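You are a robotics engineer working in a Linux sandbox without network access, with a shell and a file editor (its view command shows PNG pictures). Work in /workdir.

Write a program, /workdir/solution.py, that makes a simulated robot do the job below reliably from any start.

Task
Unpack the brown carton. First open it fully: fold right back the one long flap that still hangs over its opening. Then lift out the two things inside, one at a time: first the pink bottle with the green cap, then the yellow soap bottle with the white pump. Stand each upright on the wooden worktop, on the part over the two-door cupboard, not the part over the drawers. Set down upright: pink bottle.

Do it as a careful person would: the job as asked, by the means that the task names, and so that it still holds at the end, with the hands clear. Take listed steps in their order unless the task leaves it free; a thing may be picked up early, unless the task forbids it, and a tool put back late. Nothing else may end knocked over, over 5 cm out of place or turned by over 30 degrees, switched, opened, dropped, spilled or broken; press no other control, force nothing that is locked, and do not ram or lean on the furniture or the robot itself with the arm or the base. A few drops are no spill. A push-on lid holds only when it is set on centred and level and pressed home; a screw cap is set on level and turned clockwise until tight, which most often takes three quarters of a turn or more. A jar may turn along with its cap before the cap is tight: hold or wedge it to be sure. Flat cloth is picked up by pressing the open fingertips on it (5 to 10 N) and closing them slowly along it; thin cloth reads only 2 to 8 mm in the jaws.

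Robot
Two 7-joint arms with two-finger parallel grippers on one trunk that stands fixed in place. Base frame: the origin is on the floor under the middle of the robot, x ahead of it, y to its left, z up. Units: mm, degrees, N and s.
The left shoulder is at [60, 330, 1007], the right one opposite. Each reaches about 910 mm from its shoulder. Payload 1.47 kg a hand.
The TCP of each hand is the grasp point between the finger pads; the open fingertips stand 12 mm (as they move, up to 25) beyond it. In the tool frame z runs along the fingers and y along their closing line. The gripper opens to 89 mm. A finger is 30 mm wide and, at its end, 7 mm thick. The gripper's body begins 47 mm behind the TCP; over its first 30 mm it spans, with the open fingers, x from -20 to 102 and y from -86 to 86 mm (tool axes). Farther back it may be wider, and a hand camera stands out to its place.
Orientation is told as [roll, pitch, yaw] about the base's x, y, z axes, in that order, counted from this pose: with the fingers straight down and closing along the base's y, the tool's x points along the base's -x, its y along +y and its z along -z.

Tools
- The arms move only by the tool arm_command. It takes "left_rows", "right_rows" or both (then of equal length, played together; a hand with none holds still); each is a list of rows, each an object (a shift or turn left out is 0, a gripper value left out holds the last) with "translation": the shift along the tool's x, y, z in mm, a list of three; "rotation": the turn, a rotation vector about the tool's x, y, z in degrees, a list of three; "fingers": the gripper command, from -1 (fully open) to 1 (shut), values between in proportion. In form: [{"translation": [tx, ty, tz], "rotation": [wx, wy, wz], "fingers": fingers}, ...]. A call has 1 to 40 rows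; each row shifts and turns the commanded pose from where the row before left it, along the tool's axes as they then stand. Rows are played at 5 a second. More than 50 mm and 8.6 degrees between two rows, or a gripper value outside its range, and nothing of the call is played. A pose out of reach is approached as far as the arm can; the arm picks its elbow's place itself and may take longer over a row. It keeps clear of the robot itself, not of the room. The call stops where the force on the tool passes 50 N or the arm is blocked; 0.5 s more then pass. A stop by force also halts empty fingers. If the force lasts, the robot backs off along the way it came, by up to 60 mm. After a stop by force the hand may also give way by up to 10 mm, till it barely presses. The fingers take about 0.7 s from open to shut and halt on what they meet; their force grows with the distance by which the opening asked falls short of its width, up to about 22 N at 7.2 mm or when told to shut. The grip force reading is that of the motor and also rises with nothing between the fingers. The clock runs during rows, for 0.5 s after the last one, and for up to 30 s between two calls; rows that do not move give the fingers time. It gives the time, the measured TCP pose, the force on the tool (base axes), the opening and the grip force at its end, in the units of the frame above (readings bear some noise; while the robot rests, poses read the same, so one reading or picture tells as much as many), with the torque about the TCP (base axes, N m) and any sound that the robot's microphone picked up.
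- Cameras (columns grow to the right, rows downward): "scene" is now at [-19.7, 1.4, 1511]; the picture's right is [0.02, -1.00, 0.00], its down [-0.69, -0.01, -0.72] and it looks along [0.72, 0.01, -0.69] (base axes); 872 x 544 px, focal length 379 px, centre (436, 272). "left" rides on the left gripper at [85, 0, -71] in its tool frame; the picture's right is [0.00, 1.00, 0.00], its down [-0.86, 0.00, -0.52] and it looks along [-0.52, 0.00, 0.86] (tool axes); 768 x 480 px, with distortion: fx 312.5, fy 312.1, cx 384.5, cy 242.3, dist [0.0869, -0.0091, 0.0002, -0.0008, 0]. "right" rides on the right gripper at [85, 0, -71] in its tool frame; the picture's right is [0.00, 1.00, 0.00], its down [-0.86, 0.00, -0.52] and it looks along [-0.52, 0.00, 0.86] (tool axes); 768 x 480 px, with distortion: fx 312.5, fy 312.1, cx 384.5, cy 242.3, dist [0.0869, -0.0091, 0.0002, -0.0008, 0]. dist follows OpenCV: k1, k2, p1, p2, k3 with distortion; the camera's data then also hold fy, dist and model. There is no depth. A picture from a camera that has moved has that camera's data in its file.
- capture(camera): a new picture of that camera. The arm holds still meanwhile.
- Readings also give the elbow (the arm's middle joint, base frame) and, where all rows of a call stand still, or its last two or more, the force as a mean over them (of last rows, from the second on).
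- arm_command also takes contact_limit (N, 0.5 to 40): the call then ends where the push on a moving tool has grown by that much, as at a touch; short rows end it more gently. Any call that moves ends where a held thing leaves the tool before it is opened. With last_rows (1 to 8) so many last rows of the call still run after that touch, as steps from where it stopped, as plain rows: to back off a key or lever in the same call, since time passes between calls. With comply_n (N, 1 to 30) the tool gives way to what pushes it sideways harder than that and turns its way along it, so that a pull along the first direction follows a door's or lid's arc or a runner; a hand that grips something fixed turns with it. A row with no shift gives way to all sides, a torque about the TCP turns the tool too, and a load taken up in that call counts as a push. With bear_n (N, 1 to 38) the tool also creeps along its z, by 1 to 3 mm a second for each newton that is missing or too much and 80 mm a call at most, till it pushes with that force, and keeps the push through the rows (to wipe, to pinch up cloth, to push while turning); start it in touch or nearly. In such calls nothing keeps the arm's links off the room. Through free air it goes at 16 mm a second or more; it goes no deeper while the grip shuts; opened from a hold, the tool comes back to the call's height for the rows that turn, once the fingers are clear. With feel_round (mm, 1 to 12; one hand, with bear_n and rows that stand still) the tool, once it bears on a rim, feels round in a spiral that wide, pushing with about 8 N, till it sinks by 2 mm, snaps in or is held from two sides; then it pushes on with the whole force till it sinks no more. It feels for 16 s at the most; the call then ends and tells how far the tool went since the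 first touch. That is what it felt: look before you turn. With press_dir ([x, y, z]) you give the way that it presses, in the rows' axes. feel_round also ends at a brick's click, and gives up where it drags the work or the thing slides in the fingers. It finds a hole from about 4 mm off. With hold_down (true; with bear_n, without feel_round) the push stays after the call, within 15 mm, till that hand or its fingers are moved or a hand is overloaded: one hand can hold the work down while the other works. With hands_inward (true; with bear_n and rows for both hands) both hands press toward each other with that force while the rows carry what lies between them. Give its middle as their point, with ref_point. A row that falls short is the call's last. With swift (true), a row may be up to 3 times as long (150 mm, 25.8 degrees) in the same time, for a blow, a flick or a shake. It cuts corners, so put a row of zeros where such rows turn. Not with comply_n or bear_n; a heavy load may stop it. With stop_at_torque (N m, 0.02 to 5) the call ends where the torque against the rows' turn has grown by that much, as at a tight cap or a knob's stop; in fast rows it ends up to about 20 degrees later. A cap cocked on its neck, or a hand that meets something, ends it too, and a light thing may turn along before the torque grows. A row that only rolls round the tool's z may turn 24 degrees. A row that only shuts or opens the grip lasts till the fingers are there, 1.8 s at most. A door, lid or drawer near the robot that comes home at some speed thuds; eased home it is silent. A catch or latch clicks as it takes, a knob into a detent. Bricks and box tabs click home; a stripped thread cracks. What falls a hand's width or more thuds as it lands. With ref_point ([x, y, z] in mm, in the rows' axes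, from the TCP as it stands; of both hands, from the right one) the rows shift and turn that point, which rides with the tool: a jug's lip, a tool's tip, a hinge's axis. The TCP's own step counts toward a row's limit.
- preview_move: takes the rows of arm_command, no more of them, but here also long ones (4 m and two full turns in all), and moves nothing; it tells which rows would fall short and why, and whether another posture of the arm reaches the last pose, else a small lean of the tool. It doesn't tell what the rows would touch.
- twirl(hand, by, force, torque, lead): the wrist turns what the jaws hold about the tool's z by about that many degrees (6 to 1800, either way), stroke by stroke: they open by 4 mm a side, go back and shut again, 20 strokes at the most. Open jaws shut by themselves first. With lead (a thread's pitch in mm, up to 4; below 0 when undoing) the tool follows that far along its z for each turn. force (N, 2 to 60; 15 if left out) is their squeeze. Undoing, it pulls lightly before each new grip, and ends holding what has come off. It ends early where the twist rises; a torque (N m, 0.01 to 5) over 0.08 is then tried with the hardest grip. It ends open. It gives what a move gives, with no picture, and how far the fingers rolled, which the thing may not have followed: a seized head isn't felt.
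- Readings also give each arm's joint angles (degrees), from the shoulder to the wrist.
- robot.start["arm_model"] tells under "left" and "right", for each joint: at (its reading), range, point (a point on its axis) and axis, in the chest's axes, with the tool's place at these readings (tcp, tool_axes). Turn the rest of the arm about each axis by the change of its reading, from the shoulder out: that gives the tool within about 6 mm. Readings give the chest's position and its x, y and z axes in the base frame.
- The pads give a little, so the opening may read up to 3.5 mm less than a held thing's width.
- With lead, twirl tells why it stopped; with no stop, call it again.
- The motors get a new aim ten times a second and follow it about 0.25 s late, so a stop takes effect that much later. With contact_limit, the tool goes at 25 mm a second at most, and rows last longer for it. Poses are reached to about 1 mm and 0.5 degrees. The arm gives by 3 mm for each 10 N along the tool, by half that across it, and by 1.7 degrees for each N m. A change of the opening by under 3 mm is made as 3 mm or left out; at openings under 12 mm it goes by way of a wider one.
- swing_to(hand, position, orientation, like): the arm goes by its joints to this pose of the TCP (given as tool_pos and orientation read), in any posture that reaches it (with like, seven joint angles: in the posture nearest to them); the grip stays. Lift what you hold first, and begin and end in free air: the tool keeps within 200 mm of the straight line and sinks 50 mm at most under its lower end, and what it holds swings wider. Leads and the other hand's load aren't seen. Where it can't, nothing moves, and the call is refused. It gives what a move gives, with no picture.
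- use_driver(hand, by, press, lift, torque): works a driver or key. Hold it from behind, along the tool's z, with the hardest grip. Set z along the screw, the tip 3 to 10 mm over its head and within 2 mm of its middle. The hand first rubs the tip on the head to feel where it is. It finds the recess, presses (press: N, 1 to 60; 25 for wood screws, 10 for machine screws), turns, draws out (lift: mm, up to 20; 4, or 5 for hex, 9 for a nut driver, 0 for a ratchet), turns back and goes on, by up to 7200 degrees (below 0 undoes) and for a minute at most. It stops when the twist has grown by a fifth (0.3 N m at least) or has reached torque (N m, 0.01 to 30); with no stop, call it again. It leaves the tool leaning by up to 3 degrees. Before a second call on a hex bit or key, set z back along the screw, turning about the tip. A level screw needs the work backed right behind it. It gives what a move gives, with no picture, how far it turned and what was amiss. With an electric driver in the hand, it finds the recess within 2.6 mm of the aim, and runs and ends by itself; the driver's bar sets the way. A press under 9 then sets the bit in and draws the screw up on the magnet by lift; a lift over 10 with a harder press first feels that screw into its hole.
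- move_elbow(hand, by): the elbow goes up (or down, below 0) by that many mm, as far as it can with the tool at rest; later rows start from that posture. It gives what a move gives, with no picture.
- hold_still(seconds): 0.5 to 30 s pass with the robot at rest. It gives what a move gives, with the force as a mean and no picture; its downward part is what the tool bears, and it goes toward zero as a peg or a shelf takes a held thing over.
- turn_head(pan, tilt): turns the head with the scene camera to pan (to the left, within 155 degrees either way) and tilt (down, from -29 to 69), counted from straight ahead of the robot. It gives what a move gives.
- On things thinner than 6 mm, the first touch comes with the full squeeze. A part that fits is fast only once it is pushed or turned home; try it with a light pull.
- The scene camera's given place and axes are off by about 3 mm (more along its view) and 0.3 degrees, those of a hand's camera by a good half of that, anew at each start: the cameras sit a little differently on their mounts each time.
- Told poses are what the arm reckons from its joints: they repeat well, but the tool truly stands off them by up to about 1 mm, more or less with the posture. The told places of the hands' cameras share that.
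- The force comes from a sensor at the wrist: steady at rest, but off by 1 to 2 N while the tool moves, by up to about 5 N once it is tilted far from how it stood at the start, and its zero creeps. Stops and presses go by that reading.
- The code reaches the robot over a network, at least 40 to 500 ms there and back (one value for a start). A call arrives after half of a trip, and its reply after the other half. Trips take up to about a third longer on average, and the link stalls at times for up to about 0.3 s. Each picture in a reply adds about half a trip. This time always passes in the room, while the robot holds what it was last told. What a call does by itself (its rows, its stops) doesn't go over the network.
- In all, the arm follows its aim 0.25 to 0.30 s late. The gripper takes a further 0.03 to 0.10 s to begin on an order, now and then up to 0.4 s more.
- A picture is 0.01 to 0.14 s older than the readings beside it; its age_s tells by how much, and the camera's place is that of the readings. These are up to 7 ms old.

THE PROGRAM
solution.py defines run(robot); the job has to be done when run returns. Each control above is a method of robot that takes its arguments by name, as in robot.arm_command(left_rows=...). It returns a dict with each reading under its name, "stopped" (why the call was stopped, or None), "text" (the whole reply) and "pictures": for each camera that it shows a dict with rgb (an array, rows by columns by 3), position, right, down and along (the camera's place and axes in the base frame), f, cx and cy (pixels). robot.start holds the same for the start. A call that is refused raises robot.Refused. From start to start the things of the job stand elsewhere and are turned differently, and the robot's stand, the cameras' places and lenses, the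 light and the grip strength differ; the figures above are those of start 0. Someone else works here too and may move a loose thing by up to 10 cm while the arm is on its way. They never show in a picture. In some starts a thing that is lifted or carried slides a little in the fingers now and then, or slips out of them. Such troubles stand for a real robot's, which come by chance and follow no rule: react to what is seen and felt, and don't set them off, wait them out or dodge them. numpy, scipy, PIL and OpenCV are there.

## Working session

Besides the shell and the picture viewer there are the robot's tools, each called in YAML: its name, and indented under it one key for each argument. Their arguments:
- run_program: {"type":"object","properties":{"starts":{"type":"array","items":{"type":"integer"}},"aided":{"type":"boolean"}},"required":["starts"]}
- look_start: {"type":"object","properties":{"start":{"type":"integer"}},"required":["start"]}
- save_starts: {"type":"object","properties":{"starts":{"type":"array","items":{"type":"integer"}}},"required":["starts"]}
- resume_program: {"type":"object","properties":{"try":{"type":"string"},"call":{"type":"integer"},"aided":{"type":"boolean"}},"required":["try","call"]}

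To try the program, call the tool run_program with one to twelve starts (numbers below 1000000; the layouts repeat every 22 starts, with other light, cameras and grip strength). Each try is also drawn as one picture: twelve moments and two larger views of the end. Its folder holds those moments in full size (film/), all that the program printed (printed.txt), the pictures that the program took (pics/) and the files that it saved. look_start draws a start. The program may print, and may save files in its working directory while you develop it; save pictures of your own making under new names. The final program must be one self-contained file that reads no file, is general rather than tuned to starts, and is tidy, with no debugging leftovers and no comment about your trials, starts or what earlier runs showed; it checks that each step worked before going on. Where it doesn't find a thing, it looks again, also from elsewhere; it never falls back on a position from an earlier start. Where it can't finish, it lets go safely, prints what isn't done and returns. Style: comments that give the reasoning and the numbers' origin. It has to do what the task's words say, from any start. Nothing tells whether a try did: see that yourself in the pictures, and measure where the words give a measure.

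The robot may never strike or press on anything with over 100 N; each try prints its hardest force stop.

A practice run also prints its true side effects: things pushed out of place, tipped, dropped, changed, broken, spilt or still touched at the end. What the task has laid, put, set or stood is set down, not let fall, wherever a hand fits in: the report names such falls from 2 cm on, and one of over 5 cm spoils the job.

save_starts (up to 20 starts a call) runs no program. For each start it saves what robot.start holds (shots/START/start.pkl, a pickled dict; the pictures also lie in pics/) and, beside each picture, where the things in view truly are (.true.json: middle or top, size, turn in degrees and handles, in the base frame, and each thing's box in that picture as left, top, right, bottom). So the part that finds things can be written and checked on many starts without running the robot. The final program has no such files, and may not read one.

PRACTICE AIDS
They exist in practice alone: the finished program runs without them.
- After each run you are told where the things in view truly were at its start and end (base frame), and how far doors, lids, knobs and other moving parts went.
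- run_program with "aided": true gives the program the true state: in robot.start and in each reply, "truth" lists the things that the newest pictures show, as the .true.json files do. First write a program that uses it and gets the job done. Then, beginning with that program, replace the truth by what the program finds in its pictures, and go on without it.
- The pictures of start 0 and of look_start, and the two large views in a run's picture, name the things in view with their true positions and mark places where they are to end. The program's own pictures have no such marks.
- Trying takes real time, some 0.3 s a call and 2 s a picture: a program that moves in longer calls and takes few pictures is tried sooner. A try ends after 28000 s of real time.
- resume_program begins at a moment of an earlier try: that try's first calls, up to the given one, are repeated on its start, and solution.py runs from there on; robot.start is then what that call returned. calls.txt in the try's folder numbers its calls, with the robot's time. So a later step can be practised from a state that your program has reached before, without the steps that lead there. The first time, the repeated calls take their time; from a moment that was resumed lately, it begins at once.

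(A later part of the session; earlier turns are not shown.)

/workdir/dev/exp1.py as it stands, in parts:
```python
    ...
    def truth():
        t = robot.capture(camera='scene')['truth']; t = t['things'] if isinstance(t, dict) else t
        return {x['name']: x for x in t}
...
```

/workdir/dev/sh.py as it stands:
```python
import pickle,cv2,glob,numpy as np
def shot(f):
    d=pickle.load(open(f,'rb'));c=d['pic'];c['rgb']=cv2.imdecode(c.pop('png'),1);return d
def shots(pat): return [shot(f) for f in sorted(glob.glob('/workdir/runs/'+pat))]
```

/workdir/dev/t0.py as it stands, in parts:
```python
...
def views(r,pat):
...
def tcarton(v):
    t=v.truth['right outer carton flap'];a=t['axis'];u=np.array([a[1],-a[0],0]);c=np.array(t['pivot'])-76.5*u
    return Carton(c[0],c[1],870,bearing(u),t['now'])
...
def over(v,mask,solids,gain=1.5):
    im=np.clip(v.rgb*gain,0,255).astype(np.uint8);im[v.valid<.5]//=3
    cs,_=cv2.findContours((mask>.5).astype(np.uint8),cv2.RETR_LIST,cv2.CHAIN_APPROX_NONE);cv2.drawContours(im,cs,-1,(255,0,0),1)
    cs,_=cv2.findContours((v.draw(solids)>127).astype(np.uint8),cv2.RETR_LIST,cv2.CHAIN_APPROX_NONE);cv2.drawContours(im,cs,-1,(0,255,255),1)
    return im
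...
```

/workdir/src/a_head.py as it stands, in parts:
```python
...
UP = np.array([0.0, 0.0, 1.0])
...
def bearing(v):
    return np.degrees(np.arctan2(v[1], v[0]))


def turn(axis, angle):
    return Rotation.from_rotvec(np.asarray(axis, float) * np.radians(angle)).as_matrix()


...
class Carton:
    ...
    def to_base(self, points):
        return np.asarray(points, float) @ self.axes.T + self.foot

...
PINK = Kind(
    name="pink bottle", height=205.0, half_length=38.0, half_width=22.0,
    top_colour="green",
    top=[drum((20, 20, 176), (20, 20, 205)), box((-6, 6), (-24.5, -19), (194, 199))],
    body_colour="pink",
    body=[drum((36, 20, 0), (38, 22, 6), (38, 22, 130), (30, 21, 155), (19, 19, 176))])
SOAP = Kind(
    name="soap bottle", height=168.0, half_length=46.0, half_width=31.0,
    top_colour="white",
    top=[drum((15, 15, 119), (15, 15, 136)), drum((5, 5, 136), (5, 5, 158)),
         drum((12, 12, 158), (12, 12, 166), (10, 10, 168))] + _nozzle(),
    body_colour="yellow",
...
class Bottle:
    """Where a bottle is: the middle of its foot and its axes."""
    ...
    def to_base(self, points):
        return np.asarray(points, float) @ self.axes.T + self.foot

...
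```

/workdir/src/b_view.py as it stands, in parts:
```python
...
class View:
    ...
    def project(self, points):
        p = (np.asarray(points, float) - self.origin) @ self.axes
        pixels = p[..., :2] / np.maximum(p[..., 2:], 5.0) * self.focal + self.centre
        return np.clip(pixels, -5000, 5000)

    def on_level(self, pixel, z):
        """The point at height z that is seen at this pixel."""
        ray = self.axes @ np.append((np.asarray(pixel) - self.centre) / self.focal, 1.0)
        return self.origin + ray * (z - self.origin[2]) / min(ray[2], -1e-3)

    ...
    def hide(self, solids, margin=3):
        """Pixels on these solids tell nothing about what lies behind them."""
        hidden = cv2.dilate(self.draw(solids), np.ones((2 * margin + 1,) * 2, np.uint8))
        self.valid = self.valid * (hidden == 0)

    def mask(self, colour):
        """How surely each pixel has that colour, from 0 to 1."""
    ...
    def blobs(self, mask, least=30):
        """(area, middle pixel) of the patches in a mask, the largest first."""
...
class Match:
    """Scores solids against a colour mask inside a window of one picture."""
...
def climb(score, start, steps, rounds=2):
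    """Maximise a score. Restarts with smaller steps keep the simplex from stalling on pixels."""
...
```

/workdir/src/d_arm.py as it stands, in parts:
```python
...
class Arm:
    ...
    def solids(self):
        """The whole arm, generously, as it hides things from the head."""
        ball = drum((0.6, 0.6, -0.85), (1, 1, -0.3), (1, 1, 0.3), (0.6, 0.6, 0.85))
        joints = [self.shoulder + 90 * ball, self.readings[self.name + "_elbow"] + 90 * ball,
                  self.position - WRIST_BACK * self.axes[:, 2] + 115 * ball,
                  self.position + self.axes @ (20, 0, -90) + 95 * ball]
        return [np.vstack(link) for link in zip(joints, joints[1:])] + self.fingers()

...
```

run_program:
  starts: [132,133,134,135,136,137,138,139,140,141]
  aided: true

```text
start 132: the program ran to its end; ended at 103 s after 58 calls; force stops 0; side effects: hand soap tipped; conditioner tipped; hand soap on the floor; conditioner was dropped, not set down; hand soap was dropped, not set down; something was spilt; picture: runs/020_start132/film.png
truly, at the start (base frame, mm): right outer carton flap middle [664.0, -100.0, 1076.0], turned to 35.0 degrees (shut 0.0, open 170.0); conditioner bottle middle [618.0, -50.0, 972.0], turned 0.0 degrees; hand soap bottle middle [618.0, -150.0, 945.0], turned 0.0 degrees; left outer carton flap middle [504.0, -100.0, 1060.0], turned to 170.0 degrees (shut 0.0, open 170.0); rear inner carton flap middle [618.0, 51.0, 1056.0], turned to 170.0 degrees (shut 0.0, open 170.0); conditioner bottle flip lid middle [618.0, -50.0, 1075.0], turned to -0.0 degrees (shut 0.0, open 150.0); soap pump middle [612.0, -154.0, 1033.0], slid to -0.0 (shut 0.0, open 13.0); front inner carton flap middle [618.0, -251.0,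 1056.0], turned to 170.0 degrees (shut 0.0, open 170.0)
truly, at the end (base frame, mm): right outer carton flap middle [732.0, -100.0, 1060.0], turned to 170.0 degrees (shut 0.0, open 170.0); conditioner bottle middle [590.0, 129.0, 908.0], turned 103.0 degrees; hand soap bottle middle [32.0, -555.0, 28.0], turned 155.0 degrees; front inner carton flap middle [618.0, -251.0, 1056.0], turned to 170.0 degrees (shut 0.0, open 170.0); left outer carton flap middle [504.0, -100.0, 1060.0], turned to 170.0 degrees (shut 0.0, open 170.0)
truly, parts that move: right outer carton flap turns from 0 (shut) to 170 (open) degrees: 35 at the start, 35 to 170 on the way, 170 at the end; left outer carton flap turns from 0 (shut) to 170 (open) degrees: 170 at the start, 170 to 170 on the way, 170 at the end; rear inner carton flap turns from 0 (shut) to 170 (open) degrees: 170 at the start, 170 to 170 on the way, 170 at the end; conditioner bottle flip lid turns from 0 (shut) to 150 (open) degrees: -0 at the start, -0 to 0.1 on the way, 0 at the end; soap pump slides from 0 (shut) to 13 (open) mm: -0 at the start, -0 to -0 on the way, -0 at the end; front inner carton flap turns from 0 (shut) to 170 (open) degrees: 170 at the start, 170 to 170 on the way, 170 at the end; spray bottle trigger turns from 0 (shut) to 20 (open) degrees: -0 at the start, -0 to -0 on the way, -0 at the end; ink pad lid turns from 0 (shut) to 180 (open) degrees: 180 at the start, 180 to 180 on the way, 180 at the end
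drop 5 over [ 745.  157. 1001.] yaw 12
conditioner bottle [590. 129. 908.] tilt 90 yaw 103.0 [489.0, 109.0, 907.0]
drop 5 over [ 586. -338. 1003.] yaw 10
hand soap bottle [  32. -555.   28.] tilt 95 yaw 155.0 None

start 133: the program ran to its end; ended at 89 s after 58 calls; force stops 0; side effects: hand soap tipped; conditioner tipped; stamp tipped; hand soap on the floor; stamp was pushed out of place; hand soap was dropped, not set down; picture: runs/020_start133/film.png
truly, at the start (base frame, mm): right outer carton flap middle [733.0, -50.0, 1076.0], turned to 35.0 degrees (shut 0.0, open 170.0); conditioner bottle middle [687.0, 0.0, 972.0], turned 0.0 degrees; hand soap bottle middle [687.0, -100.0, 945.0], turned 0.0 degrees; left outer carton flap middle [573.0, -50.0, 1060.0], turned to 170.0 degrees (shut 0.0, open 170.0); rear inner carton flap middle [687.0, 101.0, 1056.0], turned to 170.0 degrees (shut 0.0, open 170.0); conditioner bottle flip lid middle [687.0, 0.0, 1075.0], turned to -0.0 degrees (shut 0.0, open 150.0)
truly, at the end (base frame, mm): right outer carton flap middle [801.0, -50.0, 1060.0], turned to 170.0 degrees (shut 0.0, open 170.0); conditioner bottle middle [632.0, 365.0, 893.0], turned 144.0 degrees; supply cupboard worktop top [798.0, 50.0, 870.0], turned -90.0 degrees; hand soap bottle middle [361.0, -616.0, 28.0], turned -141.0 degrees; rubber stamp middle [566.0, 405.0, 886.0], turned 179.0 degrees
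truly, parts that move: right outer carton flap turns from 0 (shut) to 170 (open) degrees: 35 at the start, 35 to 170 on the way, 170 at the end; left outer carton flap turns from 0 (shut) to 170 (open) degrees: 170 at the start, 170 to 170 on the way, 170 at the end; rear inner carton flap turns from 0 (shut) to 170 (open) degrees: 170 at the start, 170 to 170 on the way, 170 at the end; conditioner bottle flip lid turns from 0 (shut) to 150 (open) degrees: -0 at the start, -0 to -0 on the way, 0 at the end; soap pump slides from 0 (shut) to 13 (open) mm: -0 at the start, -0 to -0 on the way, -0 at the end; front inner carton flap turns from 0 (shut) to 170 (open) degrees: 170 at the start, 170 to 170 on the way, 170 at the end; spray bottle trigger turns from 0 (shut) to 20 (open) degrees: -0 at the start, -0 to -0 on the way, -0 at the end; ink pad lid turns from 0 (shut) to 180 (open) degrees: 180 at the start, 180 to 180 on the way, 180 at the end
drop 5 over [ 739.  194. 1002.] yaw 15
conditioner bottle [632. 365. 893.] tilt 89 yaw 144.0 [692.0, 449.0, 894.0]
drop 5 over [ 620. -310. 1000.] yaw -27
hand soap bottle [ 361. -616.   28.] tilt 95 yaw -141.0 None

start 134: the program ran to its end; ended at 106 s after 58 calls; force stops 0; side effects: hand soap tipped; conditioner tipped; hand soap on the floor; hand soap was dropped, not set down; conditioner was dropped, not set down; conditioner bottle was let fall 18 cm into its place; picture: runs/020_start134/film.png
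truly, at the start (base frame, mm): right outer carton flap middle [713.0, -100.0, 1076.0], turned to 35.0 degrees (shut 0.0, open 170.0); conditioner bottle middle [667.0, -50.0, 972.0], turned 0.0 degrees; hand soap bottle middle [667.0, -150.0, 945.0], turned 0.0 degrees; left outer carton flap middle [553.0, -100.0, 1060.0], turned to 170.0 degrees (shut 0.0, open 170.0); conditioner bottle flip lid middle [667.0, -50.0, 1075.0], turned to -0.0 degrees (shut 0.0, open 150.0); soap pump middle [661.0, -154.0, 1033.0], slid to -0.0 (shut 0.0, open 13.0); front inner carton flap middle [667.0, -251.0, 1056.0], turned to 170.0 degrees (shut 0.0, open 170.0); rear inner carton flap middle [667.0, 51.0, 1056.0], turned to 170.0 degrees (shut 0.0, open 170.0); printed carton middle [667.0, -100.0, 961.0], turned 0.0 degrees
truly, at the end (base frame, mm): right outer carton flap middle [781.0, -100.0, 1060.0], turned to 170.0 degrees (shut 0.0, open 170.0); conditioner bottle middle [600.0, 115.0, 908.0], turned 108.0 degrees; hand soap bottle middle [-55.0, -332.0, 27.0], turned 63.0 degrees; front inner carton flap middle [667.0, -251.0, 1056.0], turned to 170.0 degrees (shut 0.0, open 170.0); left outer carton flap middle [553.0, -100.0, 1060.0], turned to 170.0 degrees (shut 0.0, open 170.0)
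truly, parts that move: right outer carton flap turns from 0 (shut) to 170 (open) degrees: 35 at the start, 35 to 170 on the way, 170 at the end; left outer carton flap turns from 0 (shut) to 170 (open) degrees: 170 at the start, 170 to 170 on the way, 170 at the end; conditioner bottle flip lid turns from 0 (shut) to 150 (open) degrees: -0 at the start, -0 to -0 on the way, 0 at the end; soap pump slides from 0 (shut) to 13 (open) mm: -0 at the start, -0 to -0 on the way, -0 at the end; front inner carton flap turns from 0 (shut) to 170 (open) degrees: 170 at the start, 170 to 170 on the way, 170 at the end; rear inner carton flap turns from 0 (shut) to 170 (open) degrees: 170 at the start, 170 to 170 on the way, 170 at the end; spray bottle trigger turns from 0 (shut) to 20 (open) degrees: -0 at the start, -0 to -0 on the way, -0 at the end; ink pad lid turns from 0 (shut) to 180 (open) degrees: 180 at the start, 180 to 180 on the way, 180 at the end
drop 4 over [738. 143. 968.] yaw 11
conditioner bottle [600. 115. 908.] tilt 90 yaw 108.0 [499.0, 92.0, 907.0]
drop 5 over [ 603. -360.  998.] yaw -31
hand soap bottle [ -55. -332.   27.] tilt 95 yaw 63.0 None

start 135: the program ran to its end; ended at 129 s after 61 calls; force stops 0; side effects: hand soap tipped; conditioner tipped; sponge was pushed out of place; conditioner was dropped, not set down; hand soap was dropped, not set down; conditioner bottle was let fall 27 cm into its place; picture: runs/020_start135/film.png
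truly, at the start (base frame, mm): right outer carton flap middle [747.0, -50.0, 1076.0], turned to 35.0 degrees (shut 0.0, open 170.0); conditioner bottle middle [701.0, 0.0, 972.0], turned 0.0 degrees; hand soap bottle middle [701.0, -100.0, 945.0], turned 0.0 degrees; left outer carton flap middle [587.0, -50.0, 1060.0], turned to 170.0 degrees (shut 0.0, open 170.0); rear inner carton flap middle [701.0, 101.0, 1056.0], turned to 170.0 degrees (shut 0.0, open 170.0); conditioner bottle flip lid middle [701.0, 0.0, 1075.0], turned to -0.0 degrees (shut 0.0, open 150.0); front inner carton flap middle [701.0, -201.0, 1056.0], turned to 170.0 degrees (shut 0.0, open 170.0); soap pump middle [695.0, -104.0, 1033.0], slid to -0.0 (shut 0.0, open 13.0)
truly, at the end (base frame, mm): right outer carton flap middle [815.0, -50.0, 1060.0], turned to 170.0 degrees (shut 0.0, open 170.0); conditioner bottle middle [912.0, 219.0, 907.0], turned 101.0 degrees; hand soap bottle middle [754.0, -272.0, 897.0], turned -61.0 degrees
truly, parts that move: right outer carton flap turns from 0 (shut) to 170 (open) degrees: 35 at the start, 35 to 170 on the way, 170 at the end; left outer carton flap turns from 0 (shut) to 170 (open) degrees: 170 at the start, 170 to 170 on the way, 170 at the end; rear inner carton flap turns from 0 (shut) to 170 (open) degrees: 170 at the start, 170 to 170 on the way, 170 at the end; conditioner bottle flip lid turns from 0 (shut) to 150 (open) degrees: -0 at the start, -0 to -0 on the way, -0 at the end; front inner carton flap turns from 0 (shut) to 170 (open) degrees: 170 at the start, 170 to 170 on the way, 170 at the end; soap pump slides from 0 (shut) to 13 (open) mm: -0 at the start, -0 to -0 on the way, -0 at the end; spray bottle trigger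 turns from 0 (shut) to 20 (open) degrees: -0 at the start, -0 to -0 on the way, -0 at the end; ink pad lid turns from 0 (shut) to 180 (open) degrees: 180 at the start, 180 to 180 on the way, 180 at the end
drop 5 over [ 792.  196. 1005.] yaw 14
conditioner bottle [912. 219. 907.] tilt 90 yaw 101.0 [1013.0, 234.0, 907.0]
drop 2 over [ 644. -309.  914.] yaw -26
hand soap bottle [ 754. -272.  897.] tilt 95 yaw -61.0 [829.0, -224.0, 893.0]

start 136: the program ran to its end; ended at 96 s after 58 calls; force stops 0; side effects: hand soap tipped; conditioner tipped; hand soap on the floor; hand soap was dropped, not set down; conditioner was dropped, not set down; picture: runs/020_start136/film.png
truly, at the start (base frame, mm): right outer carton flap middle [706.0, -50.0, 1076.0], turned to 35.0 degrees (shut 0.0, open 170.0); conditioner bottle middle [660.0, 0.0, 972.0], turned 0.0 degrees; hand soap bottle middle [660.0, -100.0, 945.0], turned 0.0 degrees; left outer carton flap middle [546.0, -50.0, 1060.0], turned to 170.0 degrees (shut 0.0, open 170.0); rear inner carton flap middle [660.0, 101.0, 1056.0], turned to 170.0 degrees (shut 0.0, open 170.0); conditioner bottle flip lid middle [660.0, 0.0, 1075.0], turned to -0.0 degrees (shut 0.0, open 150.0); front inner carton flap middle [660.0, -201.0, 1056.0], turned to 170.0 degrees (shut 0.0, open 170.0); soap pump middle [654.0, -104.0, 1033.0], slid to -0.0 (shut 0.0, open 13.0); printed carton middle [660.0, -50.0, 961.0], turned 0.0 degrees
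truly, at the end (base frame, mm): right outer carton flap middle [774.0, -50.0, 1060.0], turned to 170.0 degrees (shut 0.0, open 170.0); conditioner bottle middle [570.0, 223.0, 892.0], turned 93.0 degrees; hand soap bottle middle [-93.0, -580.0, 28.0], turned 100.0 degrees; conditioner bottle flip lid middle [468.0, 217.0, 892.0], turned to 0.0 degrees (shut 0.0, open 150.0); front inner carton flap middle [660.0, -201.0, 1056.0], turned to 170.0 degrees (shut 0.0, open 170.0)
truly, parts that move: right outer carton flap turns from 0 (shut) to 170 (open) degrees: 35 at the start, 35 to 170 on the way, 170 at the end; left outer carton flap turns from 0 (shut) to 170 (open) degrees: 170 at the start, 170 to 170 on the way, 170 at the end; rear inner carton flap turns from 0 (shut) to 170 (open) degrees: 170 at the start, 170 to 170 on the way, 170 at the end; conditioner bottle flip lid turns from 0 (shut) to 150 (open) degrees: -0 at the start, -0 to 0.1 on the way, 0 at the end; front inner carton flap turns from 0 (shut) to 170 (open) degrees: 170 at the start, 170 to 170 on the way, 170 at the end; soap pump slides from 0 (shut) to 13 (open) mm: -0 at the start, -0 to -0 on the way, -0 at the end; spray bottle trigger turns from 0 (shut) to 20 (open) degrees: -0 at the start, -0 to -0 on the way, -0 at the end; ink pad lid turns from 0 (shut) to 180 (open) degrees: 180 at the start, 180 to 180 on the way, 180 at the end
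drop 5 over [ 739.  196. 1005.] yaw 15
conditioner bottle [570. 223. 892.] tilt 90 yaw 93.0 [468.0, 217.0, 892.0]
drop 5 over [ 594. -303. 1001.] yaw -27
hand soap bottle [ -93. -580.   28.] tilt 95 yaw 100.0 None

start 137: the program ran to its end; ended at 91 s after 58 calls; force stops 0; side effects: hand soap tipped; conditioner tipped; hand soap on the floor; stamp was pushed out of place; hand soap was dropped, not set down; conditioner was dropped, not set down; picture: runs/020_start137/film.png
truly, at the start (base frame, mm): right outer carton flap middle [664.0, -50.0, 1076.0], turned to 35.0 degrees (shut 0.0, open 170.0); conditioner bottle middle [618.0, 0.0, 972.0], turned 0.0 degrees; hand soap bottle middle [618.0, -100.0, 945.0], turned 0.0 degrees; left outer carton flap middle [504.0, -50.0, 1060.0], turned to 170.0 degrees (shut 0.0, open 170.0); rear inner carton flap middle [618.0, 101.0, 1056.0], turned to 170.0 degrees (shut 0.0, open 170.0); conditioner bottle flip lid middle [618.0, 0.0, 1075.0], turned to -0.0 degrees (shut 0.0, open 150.0); front inner carton flap middle [618.0, -201.0, 1056.0], turned to 170.0 degrees (shut 0.0, open 170.0); soap pump middle [612.0, -104.0, 1033.0], slid to -0.0 (shut 0.0, open 13.0); printed carton middle [618.0, -50.0, 961.0], turned 0.0 degrees
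truly, at the end (base frame, mm): right outer carton flap middle [732.0, -50.0, 1060.0], turned to 170.0 degrees (shut 0.0, open 170.0); conditioner bottle middle [708.0, 339.0, 892.0], turned 12.0 degrees; supply cupboard worktop top [798.0, 50.0, 870.0], turned -90.0 degrees; hand soap bottle middle [440.0, -374.0, 27.0], turned -163.0 degrees; front inner carton flap middle [618.0, -201.0, 1056.0], turned to 170.0 degrees (shut 0.0, open 170.0); left outer carton flap middle [504.0, -50.0, 1060.0], turned to 170.0 degrees (shut 0.0, open 170.0); rubber stamp middle [576.0, 495.0, 909.0], turned -66.0 degrees
truly, parts that move: right outer carton flap turns from 0 (shut) to 170 (open) degrees: 35 at the start, 35 to 170 on the way, 170 at the end; left outer carton flap turns from 0 (shut) to 170 (open) degrees: 170 at the start, 170 to 170 on the way, 170 at the end; rear inner carton flap turns from 0 (shut) to 170 (open) degrees: 170 at the start, 170 to 170 on the way, 170 at the end; conditioner bottle flip lid turns from 0 (shut) to 150 (open) degrees: -0 at the start, -0 to 0.1 on the way, 0 at the end; front inner carton flap turns from 0 (shut) to 170 (open) degrees: 170 at the start, 170 to 170 on the way, 170 at the end; soap pump slides from 0 (shut) to 13 (open) mm: -0 at the start, -0 to -0 on the way, -0 at the end; spray bottle trigger turns from 0 (shut) to 20 (open) degrees: -0 at the start, -0 to -0 on the way, -0 at the end; ink pad lid turns from 0 (shut) to 180 (open) degrees: 180 at the start, 180 to 180 on the way, 180 at the end
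drop 4 over [742. 219. 972.] yaw 16
conditioner bottle [708. 339. 892.] tilt 90 yaw 12.0 [687.0, 440.0, 892.0]
drop 5 over [ 590. -320. 1003.] yaw -28
hand soap bottle [ 440. -374.   27.] tilt 95 yaw -163.0 None

start 138: the program ran to its end; ended at 95 s after 61 calls; force stops 0; side effects: hand soap tipped; conditioner tipped; hand soap was dropped, not set down; conditioner was dropped, not set down; conditioner bottle was let fall 24 cm into its place; hand soap bottle was let fall 17 cm into its place; picture: runs/020_start138/film.png
truly, at the start (base frame, mm): right outer carton flap middle [649.0, -50.0, 1076.0], turned to 35.0 degrees (shut 0.0, open 170.0); conditioner bottle middle [603.0, 0.0, 972.0], turned 0.0 degrees; hand soap bottle middle [603.0, -100.0, 945.0], turned 0.0 degrees; left outer carton flap middle [489.0, -50.0, 1060.0], turned to 170.0 degrees (shut 0.0, open 170.0); front inner carton flap middle [603.0, -201.0, 1056.0], turned to 170.0 degrees (shut 0.0, open 170.0); soap pump middle [597.0, -104.0, 1033.0], slid to -0.0 (shut 0.0, open 13.0); conditioner bottle flip lid middle [603.0, 0.0, 1075.0], turned to -0.0 degrees (shut 0.0, open 150.0); rear inner carton flap middle [603.0, 101.0, 1056.0], turned to 170.0 degrees (shut 0.0, open 170.0); printed carton middle [603.0, -50.0, 961.0], turned 0.0 degrees
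truly, at the end (base frame, mm): right outer carton flap middle [717.0, -25.0, 1060.0], turned to 170.0 degrees (shut 0.0, open 170.0); conditioner bottle middle [593.0, 316.0, 892.0], turned 81.0 degrees; supply cupboard worktop top [798.0, 50.0, 870.0], turned -90.0 degrees; hand soap bottle middle [635.0, -241.0, 897.0], turned -50.0 degrees; conditioner bottle flip lid middle [492.0, 333.0, 892.0], turned to 0.0 degrees (shut 0.0, open 150.0); front inner carton flap middle [614.0, -184.0, 1056.0], turned to 170.0 degrees (shut 0.0, open 170.0); rear inner carton flap middle [592.0, 117.0, 1056.0], turned to 170.0 degrees (shut 0.0, open 170.0); left outer carton flap middle [490.0, -42.0, 1060.0], turned to 170.0 degrees (shut 0.0, open 170.0)
truly, parts that move: right outer carton flap turns from 0 (shut) to 170 (open) degrees: 35 at the start, 35 to 170 on the way, 170 at the end; left outer carton flap turns from 0 (shut) to 170 (open) degrees: 170 at the start, 170 to 170 on the way, 170 at the end; front inner carton flap turns from 0 (shut) to 170 (open) degrees: 170 at the start, 170 to 170 on the way, 170 at the end; soap pump slides from 0 (shut) to 13 (open) mm: -0 at the start, -0 to -0 on the way, -0 at the end; conditioner bottle flip lid turns from 0 (shut) to 150 (open) degrees: -0 at the start, -0 to 0.1 on the way, 0 at the end; rear inner carton flap turns from 0 (shut) to 170 (open) degrees: 170 at the start, 170 to 170 on the way, 170 at the end; spray bottle trigger turns from 0 (shut) to 20 (open) degrees: -0 at the start, -0 to -0 on the way, -0 at the end; ink pad lid turns from 0 (shut) to 180 (open) degrees: 180 at the start, 180 to 180 on the way, 180 at the end
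drop 4 over [741. 239. 975.] yaw 18
conditioner bottle [593. 316. 892.] tilt 90 yaw 81.0 [492.0, 333.0, 892.0]
drop 3 over [ 583. -331.  946.] yaw -30
hand soap bottle [ 635. -241.  897.] tilt 95 yaw -50.0 None

start 139: the program ran to its end; ended at 103 s after 61 calls; force stops 0; side effects: hand soap tipped; hand soap was dropped, not set down; conditioner was dropped, not set down; conditioner bottle was let fall 17 cm into its place; hand soap bottle was let fall 13 cm into its place; picture: runs/020_start139/film.png
truly, at the start (base frame, mm): right outer carton flap middle [732.0, 0.0, 1076.0], turned to 35.0 degrees (shut 0.0, open 170.0); conditioner bottle middle [686.0, 50.0, 972.0], turned 0.0 degrees; hand soap bottle middle [686.0, -50.0, 945.0], turned 0.0 degrees; left outer carton flap middle [572.0, 0.0, 1060.0], turned to 170.0 degrees (shut 0.0, open 170.0); front inner carton flap middle [686.0, -151.0, 1056.0], turned to 170.0 degrees (shut 0.0, open 170.0); soap pump middle [680.0, -54.0, 1033.0], slid to -0.0 (shut 0.0, open 13.0); conditioner bottle flip lid middle [686.0, 50.0, 1075.0], turned to -0.0 degrees (shut 0.0, open 150.0); rear inner carton flap middle [686.0, 151.0, 1056.0], turned to 170.0 degrees (shut 0.0, open 170.0)
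truly, at the end (base frame, mm): right outer carton flap middle [817.0, 23.0, 1060.0], turned to 170.0 degrees (shut 0.0, open 170.0); conditioner bottle middle [737.0, 232.0, 967.0], turned 11.0 degrees; hand soap bottle middle [566.0, -125.0, 897.0], turned 75.0 degrees
truly, parts that move: right outer carton flap turns from 0 (shut) to 170 (open) degrees: 35 at the start, 35 to 170 on the way, 170 at the end; left outer carton flap turns from 0 (shut) to 170 (open) degrees: 170 at the start, 169.9 to 170 on the way, 170 at the end; front inner carton flap turns from 0 (shut) to 170 (open) degrees: 170 at the start, 170 to 170 on the way, 170 at the end; soap pump slides from 0 (shut) to 13 (open) mm: -0 at the start, -0 to -0 on the way, -0 at the end; conditioner bottle flip lid turns from 0 (shut) to 150 (open) degrees: -0 at the start, -0 to 0.2 on the way, -0 at the end; rear inner carton flap turns from 0 (shut) to 170 (open) degrees: 170 at the start, 169.9 to 170 on the way, 169.9 at the end; spray bottle trigger turns from 0 (shut) to 20 (open) degrees: -0 at the start, -0 to -0 on the way, -0 at the end; ink pad lid turns from 0 (shut) to 180 (open) degrees: 180 at the start, 180 to 180 on the way, 180 at the end
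drop 4 over [742. 244. 967.] yaw 18
conditioner bottle [737. 232. 967.] tilt 0 yaw 11.0 [736.0, 231.0, 1070.0]
drop 2 over [ 625. -249.  907.] yaw -22
hand soap bottle [ 566. -125.  897.] tilt 95 yaw 75.0 [479.0, -108.0, 893.0]

start 140: the program ran to its end; ended at 110 s after 58 calls; force stops 0; side effects: hand soap tipped; conditioner tipped; hand soap on the floor; hand soap was dropped, not set down; conditioner was dropped, not set down; hand soap bottle was let fall 25 cm into its place; picture: runs/020_start140/film.png
truly, at the start (base frame, mm): right outer carton flap middle [776.0, 21.0, 1076.0], turned to 35.0 degrees (shut 0.0, open 170.0); conditioner bottle middle [730.0, 71.0, 972.0], turned 0.0 degrees; hand soap bottle middle [730.0, -29.0, 945.0], turned 0.0 degrees; left outer carton flap middle [616.0, 21.0, 1060.0], turned to 170.0 degrees (shut 0.0, open 170.0)
truly, at the end (base frame, mm): right outer carton flap middle [844.0, 21.0, 1060.0], turned to 170.0 degrees (shut 0.0, open 170.0); conditioner bottle middle [939.0, 314.0, 892.0], turned -34.0 degrees; supply cupboard worktop top [798.0, 50.0, 870.0], turned -90.0 degrees; hand soap bottle middle [493.0, -122.0, 28.0], turned 99.0 degrees
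truly, parts that move: right outer carton flap turns from 0 (shut) to 170 (open) degrees: 35 at the start, 35 to 170 on the way, 170 at the end; left outer carton flap turns from 0 (shut) to 170 (open) degrees: 170 at the start, 170 to 170 on the way, 170 at the end; conditioner bottle flip lid turns from 0 (shut) to 150 (open) degrees: -0 at the start, -0 to -0 on the way, 0 at the end; soap pump slides from 0 (shut) to 13 (open) mm: -0 at the start, -0 to -0 on the way, -0 at the end; front inner carton flap turns from 0 (shut) to 170 (open) degrees: 170 at the start, 170 to 170 on the way, 170 at the end; rear inner carton flap turns from 0 (shut) to 170 (open) degrees: 170 at the start, 170 to 170 on the way, 170 at the end; spray bottle trigger turns from 0 (shut) to 20 (open) degrees: -0 at the start, -0 to -0 on the way, -0 at the end; ink pad lid turns from 0 (shut) to 180 (open) degrees: 179.6 at the start, 179.6 to 180 on the way, 180 at the end
drop 5 over [ 738.  263. 1001.] yaw 4
conditioner bottle [939. 314. 892.] tilt 90 yaw -34.0 [996.0, 399.0, 892.0]
drop 5 over [ 685. -234. 1004.] yaw -19
hand soap bottle [ 493. -122.   28.] tilt 95 yaw 99.0 None

start 141: the program ran to its end; ended at 115 s after 61 calls; force stops 0; side effects: hand soap tipped; conditioner tipped; conditioner was dropped, not set down; hand soap was dropped, not set down; hand soap bottle was let fall 18 cm into its place; picture: runs/020_start141/film.png
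truly, at the start (base frame, mm): right outer carton flap middle [776.0, 29.0, 1076.0], turned to 35.0 degrees (shut 0.0, open 170.0); conditioner bottle middle [730.0, 79.0, 972.0], turned 0.0 degrees; hand soap bottle middle [730.0, -21.0, 945.0], turned 0.0 degrees; left outer carton flap middle [616.0, 29.0, 1060.0], turned to 170.0 degrees (shut 0.0, open 170.0)
truly, at the end (base frame, mm): right outer carton flap middle [844.0, 29.0, 1060.0], turned to 170.0 degrees (shut 0.0, open 170.0); conditioner bottle middle [546.0, 288.0, 892.0], turned 101.0 degrees; hand soap bottle middle [544.0, -155.0, 897.0], turned 79.0 degrees; conditioner bottle flip lid middle [445.0, 269.0, 892.0], turned to 0.0 degrees (shut 0.0, open 150.0)
truly, parts that move: right outer carton flap turns from 0 (shut) to 170 (open) degrees: 35 at the start, 35 to 170 on the way, 170 at the end; left outer carton flap turns from 0 (shut) to 170 (open) degrees: 170 at the start, 170 to 170 on the way, 170 at the end; conditioner bottle flip lid turns from 0 (shut) to 150 (open) degrees: -0 at the start, -0 to -0 on the way, 0 at the end; soap pump slides from 0 (shut) to 13 (open) mm: -0 at the start, -0 to -0 on the way, -0 at the end; front inner carton flap turns from 0 (shut) to 170 (open) degrees: 170 at the start, 170 to 170 on the way, 170 at the end; rear inner carton flap turns from 0 (shut) to 170 (open) degrees: 170 at the start, 170 to 170 on the way, 170 at the end; spray bottle trigger turns from 0 (shut) to 20 (open) degrees: -0 at the start, -0 to -0 on the way, -0 at the end; ink pad lid turns from 0 (shut) to 180 (open) degrees: 180 at the start, 180 to 180 on the way, 180 at the end
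drop 3 over [735. 274. 938.] yaw 21
conditioner bottle [546. 288. 892.] tilt 90 yaw 101.0 [445.0, 269.0, 892.0]
drop 3 over [ 687. -223.  939.] yaw -18
hand soap bottle [ 544. -155.  897.] tilt 95 yaw 79.0 [457.0, -144.0, 894.0]
```

```bash
cd /workdir
cat > /tmp/f1.py <<'E'
exec(open('/workdir/dev/t0.py').read())
ims=[]
for d in sorted(glob.glob('runs/020_*')):
    r=d.split('/')[-1]
    for v in views(r,'*above*'):
        im=np.ascontiguousarray(cv2.resize(v.rgb,(512,320),interpolation=cv2.INTER_AREA));cv2.putText(im,r[-3:]+' '+v.name,(5,20),0,.6,(255,0,0),2);ims.append(im)
while len(ims)%4: ims.append(ims[0]*0)
M=np.vstack([np.hstack(ims[i:i+4]) for i in range(0,len(ims),4)])
cv2.imwrite('/tmp/f1.png',M[...,::-1])
E
python /tmp/f1.py
```

```text
(no output)
```

View /tmp/f1.png

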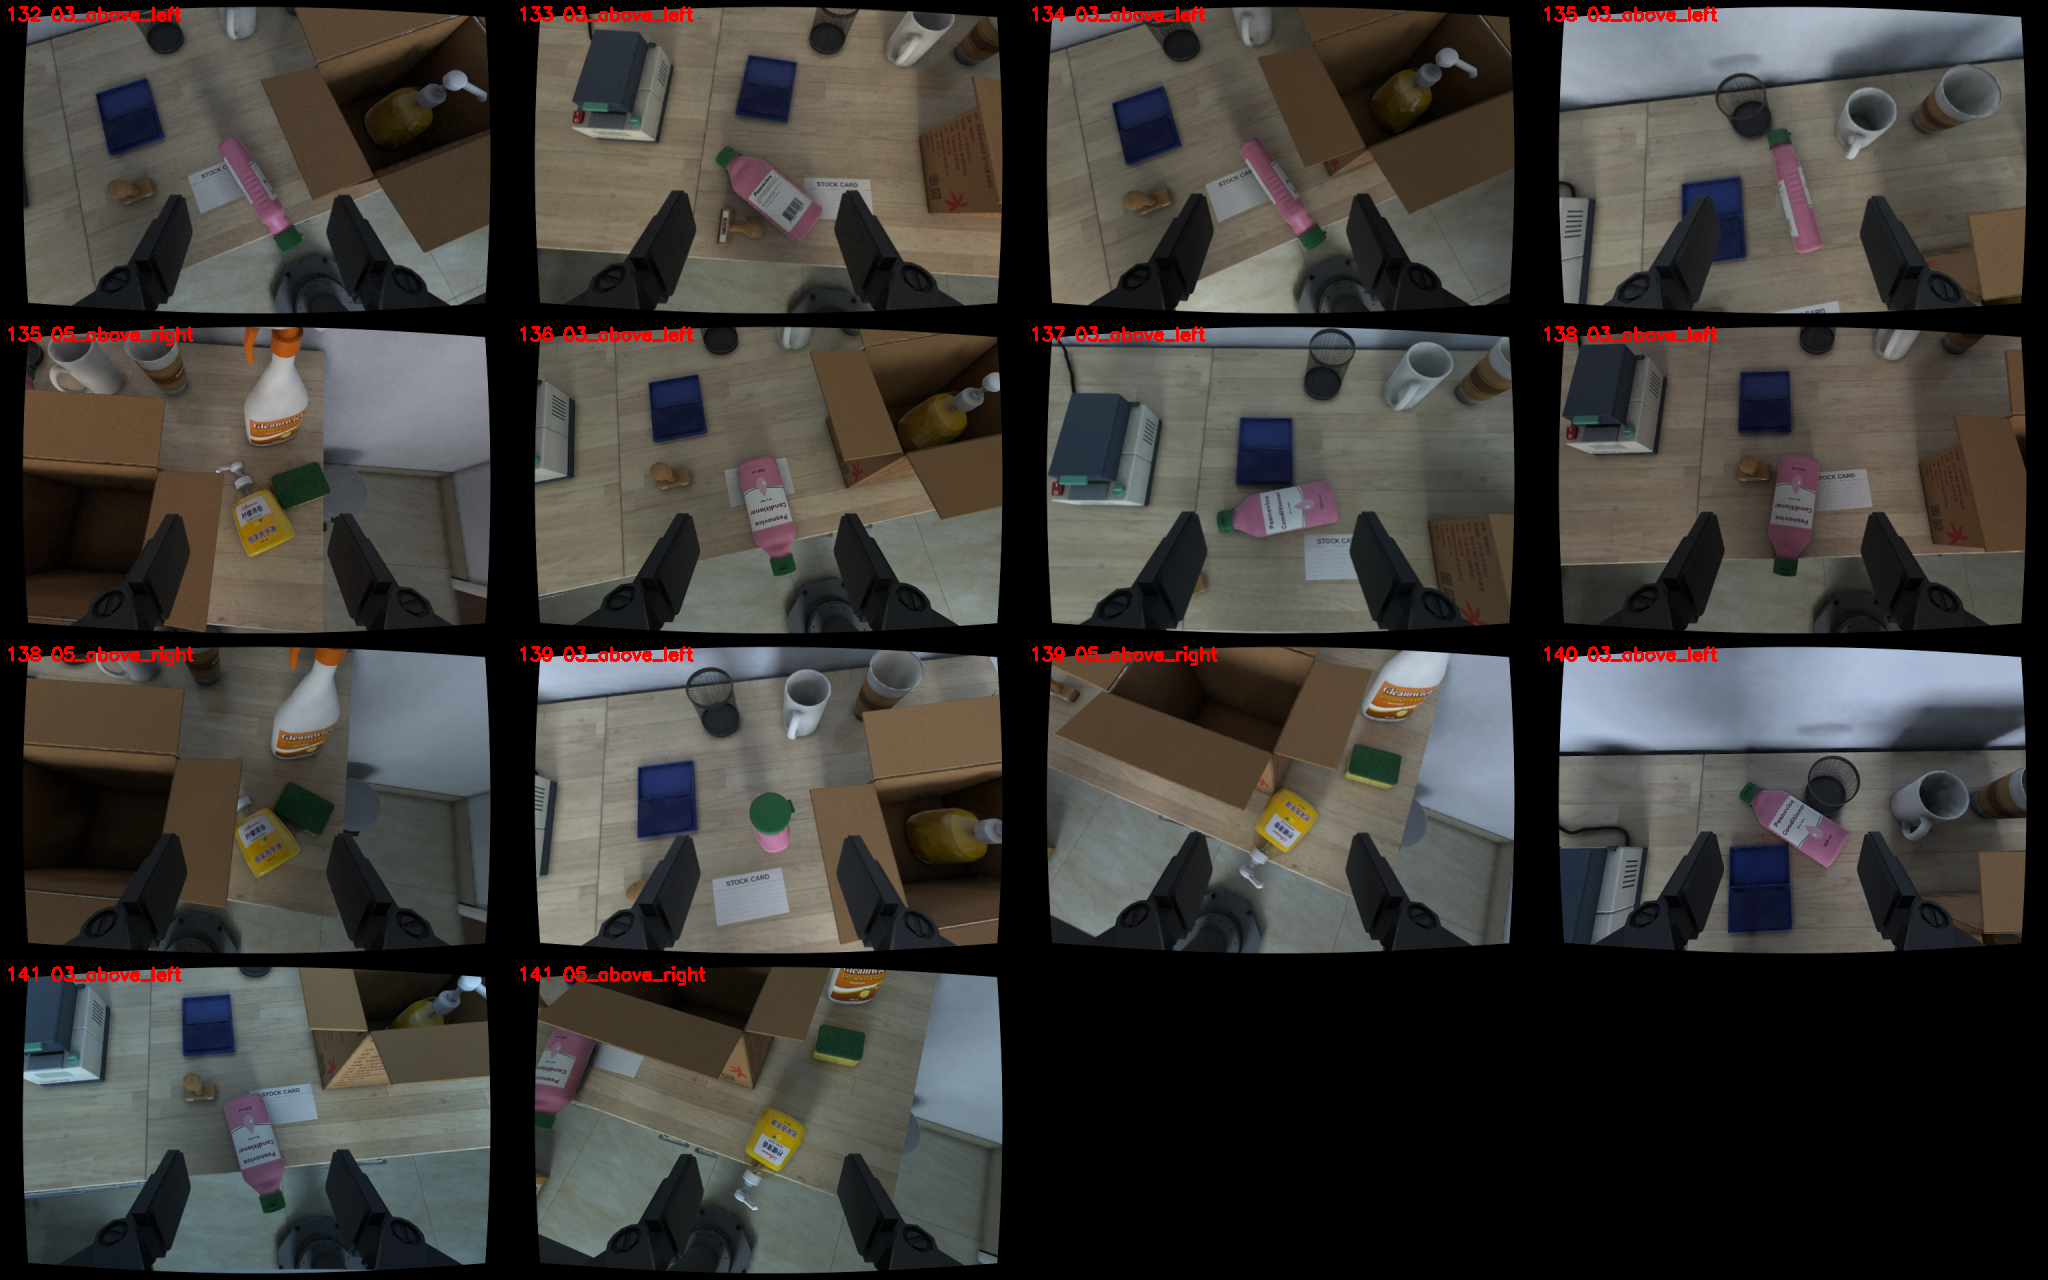

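```bash
cd /workdir && cp -r src dev/src_017 && cat > /tmp/fall.py <<'E'
@dataclass
class Lie:
    kind: Kind
    roll: float
    slope: float
    height: float
    width: float
    leans: tuple

    def bottle(self, x, y, heading, slope, z):
        axes = turn(UP, heading) @ turn([0, 1, 0], 90 - slope) @ turn(UP, self.roll)
        lowest = (self.kind.body[0] @ axes[2]).min()
        return Bottle(self.kind, np.array([x, y, z - lowest]), axes)

LIES = [Lie(PINK, 90, 0, 190, 40, ()), Lie(PINK, 0, 0, 150, 43, ()), Lie(PINK, 0, 90, 0, 0, ()),
        Lie(SOAP, 90, -5, 130, 30, ()), Lie(SOAP, -90, -5, 130, 30, ()), Lie(SOAP, 0, 90, 0, 0, ())]

def find_loose(view, kind, z):
    colour = view.mask(kind.body_colour)
    body_mask, top_mask = np.maximum(colour, view.mask("white") / 2), view.mask(kind.top_colour)
    found = []
    for _, pixel in view.blobs(colour, least=300)[:3]:
        for lie in (lie for lie in LIES if lie.kind is kind):
            middle = 0.4 * kind.height
            def placed(values):
                bottle = lie.bottle(*values, lie.slope, z)
                return replace(bottle, foot=bottle.foot - middle * bottle.axes[:, 2] * (1, 1, 0))
            x, y, _ = view.on_level(pixel, placed((0, 0, 0)).to_base(middle * UP)[2])
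            guess = placed((x, y, 0))
            body = Match(view, body_mask, guess.body, 150)
            top = Match(view, top_mask, guess.body, 150)
            def score(values):
                bottle = placed(values)
                return body.score(bottle.body, bottle.top if lie.slope>45 else ()) + top.score(bottle.top)
            starts = sorted(([x, y, h] for h in range(0, 360, 30)), key=score)[-4:]
            for start in starts:
                best = climb(score, start, [15, 15, 12], 3)
                found.append((score(best) * body.area, score(best), lie, placed(best), top.score(placed(best).top)))
    return sorted(found, key=lambda f: -f[0])
E
cat > /tmp/f2.py <<'E'
exec(open('/workdir/dev/t0.py').read());exec(open('/tmp/fall.py').read())
import time
ims=[]
for d in sorted(glob.glob('runs/020_*'))+['016_start111','016_start115','016_start118','016_start116']:
    r=d.split('/')[-1]
    for v in views(r,'*above*'):
        kind=PINK if v.cam=='left' else SOAP
        t=v.truth.get('conditioner bottle' if kind is PINK else 'hand soap bottle')
        try: c=tcarton(v)
        except KeyError: c=tcarton(views(r,'01_*')[0])
        v.hide(c.solids())
        t0=time.time();f=find_loose(v,kind,870)
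        if not f: print(r,v.name,'none');continue
        _,s,lie,b,ts=f[0];mid=b.to_base((97.3 if kind is PINK else 70)*UP);e=mid-t['centre']
        alt=[(round(x[0]/f[0][0],2),x[2].roll,x[2].slope) for x in f if x[2] is not lie or x[3].axes[:,2]@b.axes[:,2]<.5][:1]
        print(r[-3:],v.name,f'score {s:.2f} top {ts:.2f}',lie.roll,lie.slope,'err',e@b.axes,'head',round(bearing(b.axes[:,2])),'true',t['yaw'],t['tilt'],'alt',alt,f'{time.time()-t0:.1f}s')
        im=over(v,v.mask(kind.body_colour),b.body+b.top,1.2);p=np.clip(v.project(mid),(200,150),(568,330)).astype(int);im=np.ascontiguousarray(im[p[1]-150:p[1]+150,p[0]-200:p[0]+200])
        cv2.putText(im,r[-3:]+' '+v.name,(5,20),0,.6,(255,0,0),2);ims.append(im)
while len(ims)%5: ims.append(ims[0]*0)
M=np.vstack([np.hstack(ims[i:i+5]) for i in range(0,len(ims),5)])
cv2.imwrite('/tmp/f1.png',M[...,::-1])
E
python /tmp/f2.py
```

```text
132 03_above_left score 0.92 top 0.09 0 0 err [0.  0.2 4. ] head -169 true 103.0 90 alt [(0.67, 0, 0)] 0.5s
133 03_above_left score 0.54 top 0.02 90 0 err [ 1.6 -1.   3.5] head 54 true 144.0 89 alt [(0.63, 0, 0)] 0.5s
134 03_above_left score 0.90 top 0.08 0 0 err [ 0. -1.  3.] head -167 true 108.0 90 alt [(0.68, 0, 0)] 0.5s
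135 03_above_left score 0.84 top 0.01 0 0 err [-1.   1.6 -0.3] head 9 true 101.0 90 alt [(0.71, 0, 0)] 0.5s
135 05_above_right score 0.60 top 0.12 -90 -5 err [-0.3 -0.   0. ] head 29 true -61.0 95 alt [(0.96, 90, -5)] 0.8s
136 03_above_left score 0.58 top 0.06 90 0 err [-0.5 -0.   1.9] head -177 true 93.0 90 alt [(0.67, 0, 0)] 1.1s
137 03_above_left score 0.64 top 0.04 90 0 err [ 0.2 -0.   0.6] head 102 true 12.0 90 alt [(0.69, 0, 0)] 1.1s
138 03_above_left score 0.58 top 0.05 90 0 err [-1.7 -0.   0.8] head 171 true 81.0 90 alt [(0.67, 0, 0)] 1.0s
138 05_above_right score 0.25 top -0.07 90 -5 err [ 8.   4.4 49.5] head -156 true -50.0 95 alt [(0.99, 0, 90)] 1.7s
139 03_above_left score 1.04 top 0.76 0 90 err [-2.3  0.7  0.3] head 0 true 11.0 0 alt [(0.0, 90, 0)] 0.6s
139 05_above_right score 0.75 top 0.19 -90 -5 err [ 1.8 -0.4  4.7] head 166 true 75.0 95 alt [(0.99, 90, -5)] 1.6s
140 03_above_left score 0.65 top 0.02 90 0 err [ 0.7 -0.   3.5] head 56 true -34.0 90 alt [(0.65, 90, 0)] 0.5s
141 03_above_left score 0.71 top 0.07 90 0 err [ 0.3  0.  -1. ] head -169 true 101.0 90 alt [(0.69, 0, 0)] 1.1s
141 05_above_right score 0.78 top 0.19 -90 -5 err [-1.4 -0.3  2.9] head 169 true 79.0 95 alt [(0.97, 90, -5)] 2.3s
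111 03_above_left score 0.56 top -0.01 90 0 err [ 0.6 -1.   1.7] head -51 true 40.0 89 alt [(0.62, 90, 0)] 1.0s
115 03_above_left score 0.55 top 0.02 90 0 err [ 1. -1. -1.] head -28 true 62.0 89 alt [(0.58, 0, 0)] 0.4s
118 03_above_left score 0.15 top 0.00 90 0 err [-62.3  -1.   57.1] head -127 true 50.0 89 alt [(0.94, 0, 0)] 1.1s
118 05_above_right score 0.74 top 0.45 0 90 err [ 2.3  2.1 -2. ] head 0 true -22.0 0 alt [(0.27, -90, -5)] 2.4s
016_start116 03_above_left none
116 05_above_right score 0.56 top 0.04 -90 -5 err [-0.7 -0.1  1.3] head 39 true -51.0 95 alt [(0.99, 90, -5)] 0.8s
```

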